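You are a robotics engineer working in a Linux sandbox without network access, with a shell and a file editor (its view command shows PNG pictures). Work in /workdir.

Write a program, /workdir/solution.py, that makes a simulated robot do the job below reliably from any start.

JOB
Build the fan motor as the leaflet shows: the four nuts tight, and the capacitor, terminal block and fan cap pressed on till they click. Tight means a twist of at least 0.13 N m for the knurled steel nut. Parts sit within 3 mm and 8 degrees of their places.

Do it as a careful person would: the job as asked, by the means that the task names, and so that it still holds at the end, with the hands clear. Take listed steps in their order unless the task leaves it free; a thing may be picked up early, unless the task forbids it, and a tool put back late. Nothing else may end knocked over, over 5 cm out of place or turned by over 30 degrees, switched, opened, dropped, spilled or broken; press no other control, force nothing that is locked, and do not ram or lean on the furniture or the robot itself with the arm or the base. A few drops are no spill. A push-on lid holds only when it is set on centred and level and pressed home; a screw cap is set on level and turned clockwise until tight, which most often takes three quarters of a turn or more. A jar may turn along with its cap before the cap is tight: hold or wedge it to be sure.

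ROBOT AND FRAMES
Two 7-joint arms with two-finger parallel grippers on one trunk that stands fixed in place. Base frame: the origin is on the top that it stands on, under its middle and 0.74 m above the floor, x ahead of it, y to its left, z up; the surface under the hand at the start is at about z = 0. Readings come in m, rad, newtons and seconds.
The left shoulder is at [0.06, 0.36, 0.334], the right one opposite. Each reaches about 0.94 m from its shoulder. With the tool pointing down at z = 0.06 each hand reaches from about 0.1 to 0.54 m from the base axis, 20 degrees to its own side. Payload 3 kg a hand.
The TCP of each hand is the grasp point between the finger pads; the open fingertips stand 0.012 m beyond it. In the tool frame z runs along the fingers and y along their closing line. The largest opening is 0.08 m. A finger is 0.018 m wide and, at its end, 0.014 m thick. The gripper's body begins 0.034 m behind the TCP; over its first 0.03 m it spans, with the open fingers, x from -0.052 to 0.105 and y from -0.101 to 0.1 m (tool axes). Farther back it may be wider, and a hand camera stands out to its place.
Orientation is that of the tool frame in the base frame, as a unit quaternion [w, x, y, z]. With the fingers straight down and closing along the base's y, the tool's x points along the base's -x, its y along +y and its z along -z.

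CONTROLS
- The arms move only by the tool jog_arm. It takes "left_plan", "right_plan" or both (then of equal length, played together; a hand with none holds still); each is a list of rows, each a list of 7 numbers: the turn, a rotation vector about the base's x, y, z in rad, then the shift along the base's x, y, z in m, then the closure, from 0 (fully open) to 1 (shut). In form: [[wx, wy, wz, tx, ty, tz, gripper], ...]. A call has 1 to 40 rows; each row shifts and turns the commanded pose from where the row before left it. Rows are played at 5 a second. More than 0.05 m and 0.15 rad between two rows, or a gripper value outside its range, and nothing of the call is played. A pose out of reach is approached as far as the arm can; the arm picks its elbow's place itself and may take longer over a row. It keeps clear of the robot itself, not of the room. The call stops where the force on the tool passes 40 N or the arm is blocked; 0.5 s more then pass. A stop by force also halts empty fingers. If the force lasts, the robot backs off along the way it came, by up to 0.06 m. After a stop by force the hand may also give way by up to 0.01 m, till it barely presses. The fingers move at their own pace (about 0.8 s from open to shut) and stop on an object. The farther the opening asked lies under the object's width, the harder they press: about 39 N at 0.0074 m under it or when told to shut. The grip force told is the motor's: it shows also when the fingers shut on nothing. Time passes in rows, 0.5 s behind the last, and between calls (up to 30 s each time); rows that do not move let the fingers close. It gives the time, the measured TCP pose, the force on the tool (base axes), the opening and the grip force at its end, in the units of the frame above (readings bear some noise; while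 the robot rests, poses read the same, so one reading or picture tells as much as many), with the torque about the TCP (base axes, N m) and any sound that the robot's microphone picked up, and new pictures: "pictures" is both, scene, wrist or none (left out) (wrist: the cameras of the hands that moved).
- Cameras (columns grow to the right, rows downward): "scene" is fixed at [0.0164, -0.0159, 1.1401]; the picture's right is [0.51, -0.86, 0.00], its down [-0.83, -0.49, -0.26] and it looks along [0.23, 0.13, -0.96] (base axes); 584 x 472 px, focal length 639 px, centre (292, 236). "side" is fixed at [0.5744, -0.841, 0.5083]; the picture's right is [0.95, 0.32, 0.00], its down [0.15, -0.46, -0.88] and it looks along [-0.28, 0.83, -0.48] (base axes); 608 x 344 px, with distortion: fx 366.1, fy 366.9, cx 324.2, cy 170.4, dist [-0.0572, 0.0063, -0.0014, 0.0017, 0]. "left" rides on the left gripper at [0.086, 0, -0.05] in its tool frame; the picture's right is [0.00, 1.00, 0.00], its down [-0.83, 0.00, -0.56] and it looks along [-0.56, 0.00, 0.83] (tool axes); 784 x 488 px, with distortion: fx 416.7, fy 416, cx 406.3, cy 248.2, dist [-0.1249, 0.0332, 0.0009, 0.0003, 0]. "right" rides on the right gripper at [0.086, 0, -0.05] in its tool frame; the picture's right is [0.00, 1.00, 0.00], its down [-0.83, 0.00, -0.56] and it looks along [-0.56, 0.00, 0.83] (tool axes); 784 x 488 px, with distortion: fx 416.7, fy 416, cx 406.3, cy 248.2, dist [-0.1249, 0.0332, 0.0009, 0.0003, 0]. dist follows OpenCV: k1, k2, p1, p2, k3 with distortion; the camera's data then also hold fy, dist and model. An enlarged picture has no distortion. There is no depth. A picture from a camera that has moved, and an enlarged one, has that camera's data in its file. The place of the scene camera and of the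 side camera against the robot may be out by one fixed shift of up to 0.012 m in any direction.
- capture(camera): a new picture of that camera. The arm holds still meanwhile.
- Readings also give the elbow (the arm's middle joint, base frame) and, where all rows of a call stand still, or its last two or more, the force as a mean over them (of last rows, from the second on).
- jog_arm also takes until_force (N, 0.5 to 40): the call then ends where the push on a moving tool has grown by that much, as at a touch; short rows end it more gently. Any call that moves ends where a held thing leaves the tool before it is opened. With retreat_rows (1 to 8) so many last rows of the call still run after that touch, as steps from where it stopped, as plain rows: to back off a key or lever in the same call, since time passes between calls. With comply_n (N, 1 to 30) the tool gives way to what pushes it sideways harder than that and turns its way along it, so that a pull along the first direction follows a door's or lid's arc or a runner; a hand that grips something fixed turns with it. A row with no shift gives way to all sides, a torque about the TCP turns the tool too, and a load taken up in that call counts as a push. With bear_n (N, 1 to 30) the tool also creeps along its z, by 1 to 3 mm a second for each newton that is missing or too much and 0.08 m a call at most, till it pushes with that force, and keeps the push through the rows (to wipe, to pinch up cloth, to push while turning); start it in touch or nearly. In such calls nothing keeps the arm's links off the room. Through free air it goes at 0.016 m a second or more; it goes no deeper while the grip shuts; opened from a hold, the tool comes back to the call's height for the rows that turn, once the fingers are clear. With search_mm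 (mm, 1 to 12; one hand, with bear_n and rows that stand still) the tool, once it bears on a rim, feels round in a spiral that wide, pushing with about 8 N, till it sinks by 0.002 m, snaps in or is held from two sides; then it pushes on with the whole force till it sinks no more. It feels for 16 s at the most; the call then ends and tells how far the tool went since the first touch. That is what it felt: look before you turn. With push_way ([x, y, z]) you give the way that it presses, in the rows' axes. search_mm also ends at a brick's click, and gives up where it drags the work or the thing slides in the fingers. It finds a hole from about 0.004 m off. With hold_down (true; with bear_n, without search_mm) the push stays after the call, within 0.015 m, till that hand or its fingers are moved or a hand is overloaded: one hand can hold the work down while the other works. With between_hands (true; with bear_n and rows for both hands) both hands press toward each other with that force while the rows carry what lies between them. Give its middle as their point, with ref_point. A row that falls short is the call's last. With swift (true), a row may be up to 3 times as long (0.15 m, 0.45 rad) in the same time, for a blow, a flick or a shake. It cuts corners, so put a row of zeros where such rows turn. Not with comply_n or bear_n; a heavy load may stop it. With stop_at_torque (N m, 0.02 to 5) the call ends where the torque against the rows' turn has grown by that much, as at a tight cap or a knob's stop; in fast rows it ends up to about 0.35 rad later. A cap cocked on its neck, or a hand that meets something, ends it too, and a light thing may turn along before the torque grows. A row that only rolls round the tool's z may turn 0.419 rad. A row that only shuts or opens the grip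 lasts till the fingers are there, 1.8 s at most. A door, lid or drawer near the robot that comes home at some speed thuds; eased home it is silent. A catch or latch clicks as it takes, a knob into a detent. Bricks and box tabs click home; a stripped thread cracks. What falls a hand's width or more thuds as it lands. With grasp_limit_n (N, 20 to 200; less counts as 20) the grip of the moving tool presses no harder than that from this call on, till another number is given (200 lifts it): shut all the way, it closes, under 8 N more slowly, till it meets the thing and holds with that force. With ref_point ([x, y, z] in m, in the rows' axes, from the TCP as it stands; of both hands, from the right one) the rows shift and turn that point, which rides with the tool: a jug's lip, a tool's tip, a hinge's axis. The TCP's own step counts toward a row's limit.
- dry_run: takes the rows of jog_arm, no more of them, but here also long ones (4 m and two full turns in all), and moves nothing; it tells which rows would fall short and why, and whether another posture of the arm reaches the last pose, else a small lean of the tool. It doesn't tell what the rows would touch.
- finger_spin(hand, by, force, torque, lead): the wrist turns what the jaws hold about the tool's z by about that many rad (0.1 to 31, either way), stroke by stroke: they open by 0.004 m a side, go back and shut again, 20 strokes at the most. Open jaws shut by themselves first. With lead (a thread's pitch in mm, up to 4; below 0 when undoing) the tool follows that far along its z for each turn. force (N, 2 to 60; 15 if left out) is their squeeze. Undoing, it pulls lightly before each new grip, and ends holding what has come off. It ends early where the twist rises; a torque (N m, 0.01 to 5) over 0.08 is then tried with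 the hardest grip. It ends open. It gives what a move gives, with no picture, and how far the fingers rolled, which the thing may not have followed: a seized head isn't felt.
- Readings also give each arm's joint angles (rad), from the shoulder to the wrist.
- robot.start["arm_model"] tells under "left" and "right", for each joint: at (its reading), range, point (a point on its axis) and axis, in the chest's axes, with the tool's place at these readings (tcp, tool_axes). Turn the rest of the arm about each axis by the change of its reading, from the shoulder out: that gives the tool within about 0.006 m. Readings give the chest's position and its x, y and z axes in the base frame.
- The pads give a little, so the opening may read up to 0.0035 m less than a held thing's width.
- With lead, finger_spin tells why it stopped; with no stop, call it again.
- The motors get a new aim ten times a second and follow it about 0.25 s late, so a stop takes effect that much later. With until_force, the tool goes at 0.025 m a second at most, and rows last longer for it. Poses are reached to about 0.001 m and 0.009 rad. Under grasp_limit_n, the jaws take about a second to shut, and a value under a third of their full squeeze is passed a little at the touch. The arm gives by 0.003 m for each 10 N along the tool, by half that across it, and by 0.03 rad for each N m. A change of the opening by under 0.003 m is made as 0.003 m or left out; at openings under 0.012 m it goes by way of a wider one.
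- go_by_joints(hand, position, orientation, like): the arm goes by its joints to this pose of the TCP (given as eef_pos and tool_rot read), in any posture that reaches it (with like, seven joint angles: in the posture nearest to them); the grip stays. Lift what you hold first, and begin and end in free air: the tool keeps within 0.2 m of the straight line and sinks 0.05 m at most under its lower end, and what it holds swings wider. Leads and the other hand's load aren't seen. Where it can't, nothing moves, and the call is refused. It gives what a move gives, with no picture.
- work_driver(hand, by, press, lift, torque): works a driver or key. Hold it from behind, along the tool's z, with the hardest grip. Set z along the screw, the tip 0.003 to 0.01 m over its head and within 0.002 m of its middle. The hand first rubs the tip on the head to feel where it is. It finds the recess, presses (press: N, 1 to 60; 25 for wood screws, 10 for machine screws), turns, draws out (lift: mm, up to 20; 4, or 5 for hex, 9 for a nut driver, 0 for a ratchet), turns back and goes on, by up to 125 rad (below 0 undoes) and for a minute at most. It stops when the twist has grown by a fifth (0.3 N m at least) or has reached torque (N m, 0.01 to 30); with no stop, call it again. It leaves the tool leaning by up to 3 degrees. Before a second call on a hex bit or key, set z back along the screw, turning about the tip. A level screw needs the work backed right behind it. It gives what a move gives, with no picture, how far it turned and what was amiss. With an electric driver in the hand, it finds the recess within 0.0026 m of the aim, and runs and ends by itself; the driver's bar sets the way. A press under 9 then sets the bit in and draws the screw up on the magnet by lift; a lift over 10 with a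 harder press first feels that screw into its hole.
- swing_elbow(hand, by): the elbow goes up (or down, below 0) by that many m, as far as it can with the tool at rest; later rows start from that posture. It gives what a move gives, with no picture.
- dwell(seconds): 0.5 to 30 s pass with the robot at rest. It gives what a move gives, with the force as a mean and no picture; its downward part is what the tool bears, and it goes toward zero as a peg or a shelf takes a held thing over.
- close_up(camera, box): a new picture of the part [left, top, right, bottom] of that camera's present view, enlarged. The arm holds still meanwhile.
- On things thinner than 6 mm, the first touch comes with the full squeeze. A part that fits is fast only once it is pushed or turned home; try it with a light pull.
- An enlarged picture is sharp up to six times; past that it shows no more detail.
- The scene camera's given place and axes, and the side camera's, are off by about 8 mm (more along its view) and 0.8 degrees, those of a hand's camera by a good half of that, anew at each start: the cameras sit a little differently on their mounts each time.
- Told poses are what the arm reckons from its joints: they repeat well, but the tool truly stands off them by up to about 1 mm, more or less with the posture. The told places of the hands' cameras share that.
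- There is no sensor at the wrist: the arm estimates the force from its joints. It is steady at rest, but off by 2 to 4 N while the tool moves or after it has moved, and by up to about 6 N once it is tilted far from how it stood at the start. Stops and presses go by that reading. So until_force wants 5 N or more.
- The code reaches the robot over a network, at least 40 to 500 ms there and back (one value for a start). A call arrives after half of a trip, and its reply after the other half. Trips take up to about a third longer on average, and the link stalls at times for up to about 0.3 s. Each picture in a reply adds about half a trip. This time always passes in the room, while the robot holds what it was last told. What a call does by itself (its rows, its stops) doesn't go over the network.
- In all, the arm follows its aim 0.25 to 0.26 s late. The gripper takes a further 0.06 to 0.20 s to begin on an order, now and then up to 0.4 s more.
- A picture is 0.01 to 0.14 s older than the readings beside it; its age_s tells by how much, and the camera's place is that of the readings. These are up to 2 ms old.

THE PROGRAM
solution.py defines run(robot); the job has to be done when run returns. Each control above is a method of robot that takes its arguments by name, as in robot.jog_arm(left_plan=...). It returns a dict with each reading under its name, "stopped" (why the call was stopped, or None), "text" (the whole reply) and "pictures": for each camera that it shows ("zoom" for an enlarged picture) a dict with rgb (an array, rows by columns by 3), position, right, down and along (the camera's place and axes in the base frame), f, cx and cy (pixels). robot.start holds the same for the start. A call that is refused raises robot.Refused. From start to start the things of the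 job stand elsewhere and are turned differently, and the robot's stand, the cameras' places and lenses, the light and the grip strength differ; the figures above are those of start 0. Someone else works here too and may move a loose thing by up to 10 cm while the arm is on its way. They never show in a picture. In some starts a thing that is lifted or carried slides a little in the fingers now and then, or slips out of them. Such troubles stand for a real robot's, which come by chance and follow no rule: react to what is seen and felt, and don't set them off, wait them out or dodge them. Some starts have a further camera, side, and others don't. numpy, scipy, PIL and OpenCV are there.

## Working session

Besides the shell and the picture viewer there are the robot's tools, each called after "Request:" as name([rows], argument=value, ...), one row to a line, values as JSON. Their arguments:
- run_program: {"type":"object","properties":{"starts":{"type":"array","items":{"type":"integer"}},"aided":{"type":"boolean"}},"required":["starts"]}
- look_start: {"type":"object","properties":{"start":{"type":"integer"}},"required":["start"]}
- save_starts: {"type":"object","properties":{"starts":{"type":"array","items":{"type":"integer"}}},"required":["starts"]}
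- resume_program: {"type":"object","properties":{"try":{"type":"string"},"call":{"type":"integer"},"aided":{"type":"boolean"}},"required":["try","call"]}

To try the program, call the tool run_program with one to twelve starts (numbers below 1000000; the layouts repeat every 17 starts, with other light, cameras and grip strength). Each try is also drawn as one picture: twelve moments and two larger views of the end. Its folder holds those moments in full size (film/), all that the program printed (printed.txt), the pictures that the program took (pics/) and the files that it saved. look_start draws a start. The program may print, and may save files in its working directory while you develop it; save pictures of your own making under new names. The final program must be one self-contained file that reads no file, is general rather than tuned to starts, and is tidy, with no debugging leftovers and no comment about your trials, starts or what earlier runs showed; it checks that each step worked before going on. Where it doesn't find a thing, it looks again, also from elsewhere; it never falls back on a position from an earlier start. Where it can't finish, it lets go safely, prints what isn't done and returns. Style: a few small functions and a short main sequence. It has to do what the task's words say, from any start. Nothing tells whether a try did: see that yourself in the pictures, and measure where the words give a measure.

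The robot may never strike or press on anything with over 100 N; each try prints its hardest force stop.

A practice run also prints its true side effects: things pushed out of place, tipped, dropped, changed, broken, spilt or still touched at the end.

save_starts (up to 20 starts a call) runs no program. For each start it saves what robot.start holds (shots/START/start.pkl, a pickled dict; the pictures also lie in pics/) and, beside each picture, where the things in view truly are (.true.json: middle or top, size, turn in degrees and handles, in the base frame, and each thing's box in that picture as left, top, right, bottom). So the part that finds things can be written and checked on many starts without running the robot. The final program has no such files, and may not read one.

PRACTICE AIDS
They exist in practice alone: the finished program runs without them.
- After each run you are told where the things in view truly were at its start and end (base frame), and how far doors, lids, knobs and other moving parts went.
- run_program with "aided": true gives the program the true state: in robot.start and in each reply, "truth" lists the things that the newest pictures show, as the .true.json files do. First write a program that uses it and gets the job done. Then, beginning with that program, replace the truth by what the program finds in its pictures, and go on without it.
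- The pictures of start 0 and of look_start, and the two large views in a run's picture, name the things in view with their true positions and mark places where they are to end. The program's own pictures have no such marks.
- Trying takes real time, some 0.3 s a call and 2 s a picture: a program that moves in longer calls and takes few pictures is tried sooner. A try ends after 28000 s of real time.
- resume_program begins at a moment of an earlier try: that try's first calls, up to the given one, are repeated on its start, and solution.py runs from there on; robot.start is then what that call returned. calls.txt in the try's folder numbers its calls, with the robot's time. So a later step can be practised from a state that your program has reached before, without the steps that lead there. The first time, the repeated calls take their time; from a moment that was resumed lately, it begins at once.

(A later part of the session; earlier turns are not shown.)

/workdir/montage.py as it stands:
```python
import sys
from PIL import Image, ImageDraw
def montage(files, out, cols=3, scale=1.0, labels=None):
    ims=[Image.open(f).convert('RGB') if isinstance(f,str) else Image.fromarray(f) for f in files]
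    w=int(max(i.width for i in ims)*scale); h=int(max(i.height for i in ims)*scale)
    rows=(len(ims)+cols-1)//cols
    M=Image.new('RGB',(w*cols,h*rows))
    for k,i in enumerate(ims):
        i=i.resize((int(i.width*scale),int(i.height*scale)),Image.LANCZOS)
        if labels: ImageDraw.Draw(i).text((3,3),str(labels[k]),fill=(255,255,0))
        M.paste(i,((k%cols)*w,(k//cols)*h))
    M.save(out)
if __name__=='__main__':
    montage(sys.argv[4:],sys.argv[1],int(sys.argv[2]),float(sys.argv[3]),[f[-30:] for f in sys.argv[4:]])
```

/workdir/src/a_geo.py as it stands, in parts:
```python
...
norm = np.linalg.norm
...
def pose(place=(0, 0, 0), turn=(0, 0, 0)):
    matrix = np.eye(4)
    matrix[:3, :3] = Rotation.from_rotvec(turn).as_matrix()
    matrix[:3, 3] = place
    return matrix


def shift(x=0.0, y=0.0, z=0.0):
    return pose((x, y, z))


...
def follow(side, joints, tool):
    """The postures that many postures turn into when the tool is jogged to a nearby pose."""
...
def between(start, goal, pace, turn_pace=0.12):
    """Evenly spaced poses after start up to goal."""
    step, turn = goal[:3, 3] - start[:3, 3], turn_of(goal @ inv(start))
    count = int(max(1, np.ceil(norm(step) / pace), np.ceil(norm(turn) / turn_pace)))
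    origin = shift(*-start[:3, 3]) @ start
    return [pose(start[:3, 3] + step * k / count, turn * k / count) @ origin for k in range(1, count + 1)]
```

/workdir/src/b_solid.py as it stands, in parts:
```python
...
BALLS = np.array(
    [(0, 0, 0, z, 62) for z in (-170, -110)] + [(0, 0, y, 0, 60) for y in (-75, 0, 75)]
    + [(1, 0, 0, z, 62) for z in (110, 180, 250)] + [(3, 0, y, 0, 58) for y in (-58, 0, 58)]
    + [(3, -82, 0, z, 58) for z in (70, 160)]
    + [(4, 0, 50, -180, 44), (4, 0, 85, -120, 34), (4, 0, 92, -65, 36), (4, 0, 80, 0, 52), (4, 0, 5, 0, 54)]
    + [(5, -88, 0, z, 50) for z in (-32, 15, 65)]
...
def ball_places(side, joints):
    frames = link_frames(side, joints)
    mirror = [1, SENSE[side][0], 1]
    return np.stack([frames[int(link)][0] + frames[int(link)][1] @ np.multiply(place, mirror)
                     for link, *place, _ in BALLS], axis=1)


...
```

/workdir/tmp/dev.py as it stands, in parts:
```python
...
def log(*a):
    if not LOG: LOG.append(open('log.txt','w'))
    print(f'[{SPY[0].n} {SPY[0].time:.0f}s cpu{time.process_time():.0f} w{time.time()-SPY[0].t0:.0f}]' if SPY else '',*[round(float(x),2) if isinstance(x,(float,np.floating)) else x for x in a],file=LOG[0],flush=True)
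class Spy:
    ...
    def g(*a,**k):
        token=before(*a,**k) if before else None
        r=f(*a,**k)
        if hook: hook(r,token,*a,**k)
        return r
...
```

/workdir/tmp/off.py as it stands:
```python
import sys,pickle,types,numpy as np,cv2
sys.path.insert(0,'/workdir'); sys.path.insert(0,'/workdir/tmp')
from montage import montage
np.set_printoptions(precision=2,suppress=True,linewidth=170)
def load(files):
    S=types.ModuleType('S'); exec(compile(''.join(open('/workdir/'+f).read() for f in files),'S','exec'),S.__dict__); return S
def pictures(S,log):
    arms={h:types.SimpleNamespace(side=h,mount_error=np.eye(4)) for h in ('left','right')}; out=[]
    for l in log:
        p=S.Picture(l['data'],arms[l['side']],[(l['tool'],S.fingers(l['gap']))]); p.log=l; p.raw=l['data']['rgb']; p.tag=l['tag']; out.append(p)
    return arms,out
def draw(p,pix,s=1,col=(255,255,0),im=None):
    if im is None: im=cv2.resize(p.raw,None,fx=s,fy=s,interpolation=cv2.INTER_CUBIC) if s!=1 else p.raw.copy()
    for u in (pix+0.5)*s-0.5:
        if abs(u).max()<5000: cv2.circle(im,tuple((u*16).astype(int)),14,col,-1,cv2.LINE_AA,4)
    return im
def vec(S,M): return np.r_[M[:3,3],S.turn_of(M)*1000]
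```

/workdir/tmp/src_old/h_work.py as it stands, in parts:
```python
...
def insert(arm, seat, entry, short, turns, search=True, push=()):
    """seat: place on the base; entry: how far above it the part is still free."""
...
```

```bash
cd /workdir && sed -n '/STEP 6 sleeve/,/^\[250 /p' runs/026_start17/log.txt | cut -c1-260 | head -32; grep -E "PICK|REFUSED| at " runs/026_start17/log.txt | tail -24 | cut -c1-230; echo; sed -n '/STEP 1 stator/,/^\[104 /p' runs/026_start27/log.txt | cut -c1-260
```

```text
[213 424s cpu112 w1011] STEP 6 sleeve
[217 434s cpu117 w1030]    > REFUSED go_by_joints it found no way there; nothing moved
[219 435s cpu117 w1033]    > REFUSED go_by_joints it found no way there; nothing moved
[221 436s cpu117 w1035]    > REFUSED go_by_joints it found no way there; nothing moved
[223 438s cpu117 w1037]    > REFUSED go_by_joints it found no way there; nothing moved
[223 438s cpu117 w1037] TROUBLE it found no way there; nothing moved in travel travel travel travel travel
[227 447s cpu121 w1054] PICK left sleeve [254.3  355.16  32.84] top [254.19 355.27 120.86] tool [ 254.19  355.27   60.84 3110.42  409.5     5.07] [ 1.35 -0.23 -1.13  2.87  2.61 -0.41  0.99]
[228 447s cpu121 w1056]   see recognise sleeve fit 0.96 like 0.89 clear 1.0 [253.99 355.82   4.27  -1.77   1.39 200.  ] ERR[-1.  -1.1 -1.7]t0
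[230 449s cpu121 w1059]   see refine sleeve fit 0.95 like 0.89 clear 1.0 [254.06 355.86   4.41  -1.66   1.06 200.  ] d [0.06 0.03 0.15] ERR[-0.9 -1.1 -1.6]t0
[231 452s cpu121 w1062]    > jog_arm {'until_force': 8} left hand out of reach, approached as far as the arm can: row 4 (row 4: the arm would meet the robot's body; short by 0.003 m and 0.0 rad)
[231 452s cpu121 w1062] TROUBLE the fingers met something on the way to the sleeve in build advance take_part pick
[235 464s cpu126 w1080] PICK left sleeve [254.08 355.91  32.41] top [254.08 355.91 120.41] tool [ 254.08  355.91   60.41 3100.56 -506.09   -0.  ] [ 1.39 -0.22 -1.17  2.87  2.61 -0.42  0.4 ]
[236 464s cpu126 w1081]   see recognise sleeve fit 0.97 like 0.89 clear 1.0 [254.26 356.29   4.3   -1.45   1.74   0.01] ERR[-0.7 -0.7 -1.7]t0
[238 466s cpu126 w1085]   see refine sleeve fit 0.94 like 0.89 clear 1.0 [254.25 356.28   4.41  -1.31   2.28   0.01] d [-0.   -0.01  0.1 ] ERR[-0.7 -0.7 -1.6]t0
[239 468s cpu127 w1088]    > jog_arm {'until_force': 8} left hand out of reach, approached as far as the arm can: row 3 (row 3: the arm would meet the robot's body; short by 0.004 m and 0.0 rad)
[239 468s cpu127 w1088] TROUBLE the fingers met something on the way to the sleeve in build advance take_part pick
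[243 481s cpu132 w1104] PICK left sleeve [254.31 356.31  32.41] top [254.31 356.31 120.41] tool [ 254.31  356.31   60.41 3034.55 -813.09   -0.  ] [ 1.39 -0.22 -1.17  2.86  2.62 -0.42  0.19]
[244 481s cpu132 w1105]   see recognise sleeve fit 0.95 like 0.88 clear 1.0 [254.13 356.37   4.16  -1.02   1.4  100.01] ERR[-0.8 -0.6 -1.8]t0
[246 483s cpu132 w1108]   see refine sleeve fit 0.96 like 0.89 clear 1.0 [254.38 356.09   4.85  -0.08   4.2  100.02] d [ 0.34 -0.3   0.68] ERR[-0.5 -0.9 -1.2]t0
[247 484s cpu132 w1109]    > jog_arm {'until_force': 8} left hand out of reach, approached as far as the arm can: row 2 (row 2: the arm would meet the robot's body; short by 0.004 m and 0.0 rad)
[247 484s cpu132 w1109] TROUBLE the fingers met something on the way to the sleeve in build advance take_part pick
[251 497s cpu137 w1128] PICK left sleeve [254.5  356.1   32.84] top [254.5  356.1  120.84] tool [  254.5    356.1     60.84  2958.92 -1055.64    -0.  ] [ 1.38 -0.22 -1.17  2.86  2.62 -0.42  0.02]
[252 497s cpu137 w1130]   see recognise sleeve fit 0.97 like 0.89 clear 1.0 [253.99 356.     4.33  -0.27   2.34 300.03] ERR[-0.9 -1.  -1.7]t0
[254 498s cpu137 w1133]   see refine sleeve fit 0.93 like 0.86 clear 1.0 [254.39 356.32   4.5   -0.74   1.86 300.03] d [0.39 0.33 0.17] ERR[-0.6 -0.7 -1.5]t0
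[255 501s cpu137 w1136]    > jog_arm {'until_force': 8} left hand out of reach, approached as far as the arm can: row 4 (row 4: the arm would meet the robot's body; short by 0.004 m and 0.0 rad)
[255 501s cpu137 w1136] TROUBLE the fingers met something on the way to the sleeve in build advance take_part pick
[259 514s cpu143 w1156] PICK left sleeve [254.44 356.35  32.5 ] top [254.44 356.35 120.5 ] tool [  254.44   356.35    60.5   2924.9  -1146.54    -0.  ] [ 1.37 -0.23 -1.15  2.87  2.61 -0.42 -0.02]
[260 514s cpu143 w1158]   see recognise sleeve fit 0.95 like 0.87 clear 1.0 [254.39 356.38   4.29  -1.07   1.51 200.03] ERR[-0.6 -0.6 -1.7]t0
[262 516s cpu143 w1161]   see refine sleeve fit 0.96 like 0.87 clear 1.0 [254.21 356.52   4.03  -1.44   1.43 200.03] d [-0.18  0.15 -0.26] ERR[-0.8 -0.4 -2. ]t0
[263 518s cpu143 w1163]    > jog_arm {'until_force': 8} left hand out of reach, approached as far as the arm can: row 4 (row 4: the arm would meet the robot's body; short by 0.004 m and 0.0 rad)
[263 518s cpu143 w1163] TROUBLE the fingers met something on the way to the sleeve in build advance take_part pick
[267 531s cpu149 w1183] PICK left sleeve [254.25 356.56  32.03] top [254.25 356.56 120.03] tool [ 254.25  356.56   60.03 3007.99 -906.42   -0.  ] [ 1.39 -0.23 -1.17  2.87  2.61 -0.42  0.13]
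[221 436s cpu117 w1035]    > REFUSED go_by_joints it found no way there; nothing moved
[223 438s cpu117 w1037]    > REFUSED go_by_joints it found no way there; nothing moved
[227 447s cpu121 w1054] PICK left sleeve [254.3  355.16  32.84] top [254.19 355.27 120.86] tool [ 254.19  355.27   60.84 3110.42  409.5     5.07] [ 1.35 -0.23 -1.13  2.87  2.61 -0.41  0.99]
[235 464s cpu126 w1080] PICK left sleeve [254.08 355.91  32.41] top [254.08 355.91 120.41] tool [ 254.08  355.91   60.41 3100.56 -506.09   -0.  ] [ 1.39 -0.22 -1.17  2.87  2.61 -0.42  0.4 ]
[243 481s cpu132 w1104] PICK left sleeve [254.31 356.31  32.41] top [254.31 356.31 120.41] tool [ 254.31  356.31   60.41 3034.55 -813.09   -0.  ] [ 1.39 -0.22 -1.17  2.86  2.62 -0.42  0.19]
[251 497s cpu137 w1128] PICK left sleeve [254.5  356.1   32.84] top [254.5  356.1  120.84] tool [  254.5    356.1     60.84  2958.92 -1055.64    -0.  ] [ 1.38 -0.22 -1.17  2.86  2.62 -0.42  0.02]
[259 514s cpu143 w1156] PICK left sleeve [254.44 356.35  32.5 ] top [254.44 356.35 120.5 ] tool [  254.44   356.35    60.5   2924.9  -1146.54    -0.  ] [ 1.37 -0.23 -1.15  2.87  2.61 -0.42 -0.02]
[267 531s cpu149 w1183] PICK left sleeve [254.25 356.56  32.03] top [254.25 356.56 120.03] tool [ 254.25  356.56   60.03 3007.99 -906.42   -0.  ] [ 1.39 -0.23 -1.17  2.87  2.61 -0.42  0.13]
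[275 548s cpu155 w1212] PICK left sleeve [254.08 356.32  32.22] top [254.08 356.32 120.22] tool [ 254.08  356.32   60.22 3007.99 -906.41   -0.  ] [ 1.38 -0.23 -1.16  2.87  2.6  -0.41  0.14]
[283 558s cpu161 w1242]    > REFUSED go_by_joints it found no way there; nothing moved
[285 566s cpu161 w1244]    > REFUSED go_by_joints it found no way there; nothing moved
[287 567s cpu161 w1246]    > REFUSED go_by_joints it found no way there; nothing moved
[289 568s cpu161 w1248]    > REFUSED go_by_joints it found no way there; nothing moved
[293 572s cpu166 w1265]    > REFUSED go_by_joints it found no way there; nothing moved
[295 580s cpu166 w1267]    > REFUSED go_by_joints it found no way there; nothing moved
[297 581s cpu166 w1270]    > REFUSED go_by_joints it found no way there; nothing moved
[299 582s cpu166 w1272]    > REFUSED go_by_joints it found no way there; nothing moved
[303 587s cpu172 w1290]    > REFUSED go_by_joints it found no way there; nothing moved
[305 594s cpu172 w1292]    > REFUSED go_by_joints it found no way there; nothing moved
[307 595s cpu172 w1294]    > REFUSED go_by_joints it found no way there; nothing moved
[309 596s cpu172 w1296]    > REFUSED go_by_joints it found no way there; nothing moved
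[313 610s cpu178 w1323] PICK left sleeve [253.88 356.41  31.6 ] top [253.88 356.41 119.6 ] tool [ 253.88  356.41   59.6  2978.55 -998.91    0.  ] [ 1.38 -0.23 -1.16  2.87  2.59 -0.42  0.1 ]
[321 625s cpu183 w1349] PICK left sleeve [254.47 356.28  32.62] top [254.47 356.28 120.62] tool [  254.47   356.28    60.62  2946.27 -1090.45    -0.  ] [ 1.38 -0.23 -1.16  2.87  2.6  -0.42  0.02]
[329 642s cpu188 w1376] PICK left sleeve [254.22 356.28  32.47] top [254.22 356.28 120.47] tool [ 254.22  356.28   60.47 2997.1  -941.82   -0.  ] [ 1.36 -0.22 -1.14  2.87  2.62 -0.42  0.11]

[88 192s cpu77 w487] STEP 1 stator
[94 207s cpu82 w515] PICK left stator [217.02 398.66  22.86] top [247.65 415.14 175.  ] tool [  214.58   399.25    40.68   392.9  -2605.15   206.93] [-1.46 -1.31  1.32  2.88  0.91  1.76 -0.91]
[95 207s cpu82 w517]   see recognise stator fit 0.94 like 0.72 clear 1.0 [ 220.55  399.62    2.32   -3.07 -149.65   -0.06] ERR[-0.9  0.7 -1.9]t9
[97 209s cpu82 w521]   see refine stator fit 0.77 like 0.67 clear 1.0 [ 220.57  399.67    2.16   -1.14 -150.37    0.07] d [ 0.01  0.01 -0.16] ERR[-0.9  0.7 -2.1]t9
[98 212s cpu82 w525]    > jog_arm {'until_force': 8} left hand out of reach, approached as far as the arm can: row 11 (row 11: the arm would meet the robot's body; short by 0.005 m and 0.0 rad)
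[98 212s cpu82 w525] TROUBLE the fingers met something on the way to the stator in build advance take_part pick
[100 217s cpu82 w532]    > jog_arm {'until_force': 12} left hand out of reach, approached as far as the arm can: row 21 (row 21: the arm would meet the robot's body; short by 0.003 m and 0.0 rad)
[101 218s cpu86 w540] TROUBLE the stator is out of reach in run build advance take_part
[103 224s cpu90 w551] TROUBLE the stator is out of reach in run build advance take_part
[105 229s cpu94 w562] TROUBLE the stator is out of reach in run build advance take_part
[107 235s cpu98 w573] TROUBLE the stator is out of reach in run build advance take_part
[109 240s cpu102 w585] TROUBLE the stator is out of reach in run build advance take_part
[111 246s cpu107 w596] TROUBLE the stator is out of reach in run build advance take_part
[113 252s cpu111 w608] TROUBLE the stator is out of reach in run build advance take_part
[115 258s cpu115 w619] TROUBLE the stator is out of reach in run build advance take_part
[117 264s cpu120 w632] TROUBLE the stator is out of reach in run build advance take_part
[119 270s cpu123 w642] TROUBLE the stator is out of reach in run build advance take_part
[121 275s cpu128 w653] TROUBLE the stator is out of reach in run build advance take_part
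[123 281s cpu132 w664] TROUBLE the stator is out of reach in run build advance take_part
[125 286s cpu136 w675] TROUBLE the stator is out of reach in run build advance take_part
[127 292s cpu136 w682] TROUBLE the stator is out of reach in <module> run run build
```

```bash
cd /workdir && cat > tmp/selfgap.py <<'EOF'
import sys,os,re,glob; sys.path.insert(0,'/workdir/tmp')
from off import *
S=load(['src/'+f for f in sorted(os.listdir('src'))])
np.set_printoptions(precision=2,suppress=True,linewidth=200)
def nums(s): return np.array(s.split(),float)
def selfgap(side,j):
    P=S.ball_places(side,j)[0]; R=S.BALLS[:,4]
    D=np.linalg.norm(P[S.WRIST_BALLS][:,None]-P[S.TRUNK_BALLS],axis=-1)-R[S.WRIST_BALLS][:,None]-R[S.TRUNK_BALLS]
    i,k=np.unravel_index(D.argmin(),D.shape); return D.min(),i+14,k
rows=[]
for f in sorted(glob.glob('runs/026*/log.txt')):
    L=open(f).read().split('\n')
    for i,l in enumerate(L):
        if ' PICK ' in l:
            side=l.split('PICK ')[1].split()[0]; g=re.findall(r'\[([^\[\]]*)\]',l)[1:]
            tool=nums(g[2]); q=nums(g[3]); T=S.pose(tool[:3],tool[3:]/1000); top=S.shift(*nums(g[1])-tool[:3])@T
            nxt=[x for x in L[i+1:i+8]]; bad=[x for x in nxt if 'robot\'s body' in x or 'fell short' in x]
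            j=q[None]; out=[]
            above=S.shift(z=60)@T
            for t in [top]+S.between(top,above,10)+S.between(above,T,5):
                j,ok=S.follow(side,j,t); out.append((*selfgap(side,j),t[2,3]))
            m=min(out)
            rows.append((m[0],f[9:16],l.split()[0],side,m[1:],q,'BAD '+bad[0].split('can:')[-1][:10] if bad else '', np.array([o[0] for o in out[-13:]]) if bad else ''))
for r in sorted(rows,key=lambda r:r[0])[:34]: print('%.1f'%r[0],r[1],r[2],r[3],*[int(x) for x in r[4]],*r[5:])
EOF
OMP_NUM_THREADS=1 python3 tmp/selfgap.py; grep -h "robot's body" runs/026*/log.txt | wc -l;  grep -E "out of reach, app|fell short" runs/026*/log.txt | grep -v -E "start17|start27" | cut -c1-260
```

```text
8.8 start17 [227 left 18 2 105 [ 1.35 -0.23 -1.13  2.87  2.61 -0.41  0.99] BAD  row 4 (ro [13.57 12.04 10.11  8.85  8.94 10.85 14.3  18.82 24.14 30.18 37.01 44.84 54.24]
9.3 start17 [313 left 18 2 104 [ 1.38 -0.23 -1.16  2.87  2.59 -0.42  0.1 ] BAD  row 2 (ro [13.32 11.72 10.1   9.33  9.99 12.31 15.97 20.58 25.95 32.04 38.92 46.87 56.51]
9.6 start17 [275 left 18 2 105 [ 1.38 -0.23 -1.16  2.87  2.6  -0.41  0.14] BAD  row 4 (ro [13.69 12.23 10.49  9.56 10.09 12.34 15.98 20.56 25.89 31.91 38.69 46.47 55.8 ]
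9.6 start17 [235 left 18 2 105 [ 1.39 -0.22 -1.17  2.87  2.61 -0.42  0.4 ] BAD  row 3 (ro [13.75 12.34 10.56  9.58 10.05 12.28 15.89 20.47 25.78 31.78 38.53 46.27 55.52]
9.7 start17 [329 left 18 2 105 [ 1.36 -0.22 -1.14  2.87  2.62 -0.42  0.11] BAD  row 4 (ro [14.05 12.6  10.75  9.72 10.23 12.57 16.29 20.93 26.28 32.3  39.06 46.77 55.96]
9.7 start17 [267 left 18 2 105 [ 1.39 -0.23 -1.17  2.87  2.61 -0.42  0.13] BAD  row 4 (ro [13.84 12.32 10.59  9.72 10.35 12.71 16.42 21.05 26.41 32.45 39.26 47.07 56.44]
9.8 start17 [243 left 18 2 105 [ 1.39 -0.22 -1.17  2.86  2.62 -0.42  0.19] BAD  row 2 (ro [14.01 12.58 10.78  9.8  10.33 12.64 16.32 20.93 26.26 32.26 39.01 46.73 55.93]
9.9 start17 [259 left 18 2 105 [ 1.37 -0.23 -1.15  2.87  2.61 -0.42 -0.02] BAD  row 4 (ro [14.05 12.67 10.9   9.94 10.45 12.69 16.31 20.88 26.17 32.14 38.85 46.54 55.69]
10.0 start17 [251 left 18 2 105 [ 1.38 -0.22 -1.17  2.86  2.62 -0.42  0.02] BAD  row 4 (ro [14.28 12.97 11.1  10.03 10.46 12.7  16.34 20.91 26.2  32.15 38.82 46.43 55.44]
10.1 start17 [321 left 18 2 106 [ 1.38 -0.23 -1.16  2.87  2.6  -0.42  0.02] BAD  row 3 (ro [12.84 11.17 10.1  10.11 11.56 14.32 18.05 22.49 27.54 33.19 39.5  46.68 55.16]
11.1 start24 [693 right 26 0 67 [ 1.55  0.58 -1.69  2.92  0.65  1.35 -0.41]  
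11.9 start25 [393 right 15 2 53 [ 1.65  0.18 -1.85  2.83 -2.67 -0.38  0.93]  
16.0 start17 [188 left 18 2 105 [ 1.23 -0.35 -1.25  2.9   2.38 -0.48 -1.39]  
23.4 start27 [94 left 26 4 175 [-1.46 -1.31  1.32  2.88  0.91  1.76 -0.91] BAD  row 11 (r [25.08 24.39 23.88 23.54 23.39 23.42 23.62 24.01 24.58 25.32 26.24 27.32 28.57]
24.7 start19 [235 left 18 2 111 [ 1.47 -0.31 -1.3   2.85  2.43 -0.47  0.85]  
28.4 start24 [620 right 18 4 115 [-0.05 -0.73  1.54  2.83 -2.49 -0.36 -2.26]  
29.4 start23 [484 right 18 2 86 [ 1.93 -0.39 -0.74  2.97  1.98 -0.03 -2.48]  
31.7 start24 [354 right 18 4 115 [-1.52  0.18  1.65  2.79  2.67 -0.41  1.02]  
32.8 start24 [345 right 18 4 115 [-1.58  0.22  1.66  2.79  2.67 -0.4   1.3 ]  
38.3 start19 [209 left 19 2 122 [ 1.27 -0.2  -1.44  2.78  2.64 -0.44 -0.75]  
40.2 start24 [368 right 17 4 89 [-1.15 -0.9   1.04  2.89  0.88  1.01  0.16] BAD  row 9 (ro [41.34 44.43 48.56 53.88 60.08 66.51 72.72 78.58 84.08 88.42 90.16 92.02 93.99]
41.9 start24 [395 right 17 4 91 [-1.18 -0.87  1.04  2.87  0.87  1.03  1.19]  
46.3 start24 [668 right 17 4 91 [-1.82 -0.86  1.05  2.86  0.88  1.02  1.12]  
46.7 start24 [308 right 18 4 115 [-1.78  0.16  1.51  2.75  2.7  -0.4  -0.39]  
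48.0 start23 [277 left 15 2 47 [ 1.09  0.16 -1.33  2.73 -2.71 -0.43 -0.11]  
50.6 start24 [594 right 26 0 67 [ 0.26 -0.24 -0.81  2.61 -0.32  1.51 -0.05]  
51.8 start25 [240 left 17 4 87 [-0.63 -0.85  1.08  2.83  0.88  1.01  1.27]  
55.4 start28 [304 left 15 2 45 [ 1.02  0.16 -1.29  2.72 -2.72 -0.43 -0.14]  
56.7 start19 [286 left 17 4 106 [-0.92 -0.92  0.96  2.93  0.85  1.08  0.58]  
63.8 start28 [67 left 15 2 47 [ 1.34  0.17 -1.26  2.71 -2.72 -0.43 -0.58]  
71.9 start23 [109 left 17 2 79 [ 0.46 -0.63 -0.56  2.94 -0.43  0.8   0.83]  
72.6 start28 [407 right 25 0 85 [ 1.25 -0.13 -0.07  2.58 -0.29  1.46 -0.24]  
75.2 start23 [64 left 15 2 42 [ 1.29  0.17 -1.18  2.69 -2.73 -0.44 -0.26]  
81.4 start25 [84 left 18 2 115 [ 1.13  0.18 -1.16  2.67 -2.72 -0.43  0.64]  
14
runs/026_start22/log.txt:[213 408s cpu121 w1003]    > jog_arm {'until_force': 8} right hand out of reach, approached as far as the arm can: row 2 (row 2: the arm would meet the robot's body; short by 0.004 m and 0.0 rad)
runs/026_start24/log.txt:[373 1062s cpu202 w2813]    > jog_arm {'until_force': 12} right hand out of reach, approached as far as the arm can: row 9 (row 9: the arm would meet the robot's body; short by 0.005 m and 0.0 rad)
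runs/026_start24/log.txt:[384 1085s cpu210 w2857]    > jog_arm  left hand out of reach, approached as far as the arm can: row 2 (row 2: the arm would meet the other arm; short by 0.012 m and 0.017 rad)
runs/026_start24/log.txt:[385 1086s cpu210 w2859]    > jog_arm  left hand out of reach, approached as far as the arm can: row 1 (row 1: the arm would meet the other arm; short by 0.023 m and 0.035 rad)
runs/026_start24/log.txt:[385 1086s cpu210 w2859] TROUBLE the left hand fell short in advance take_part pick move
```

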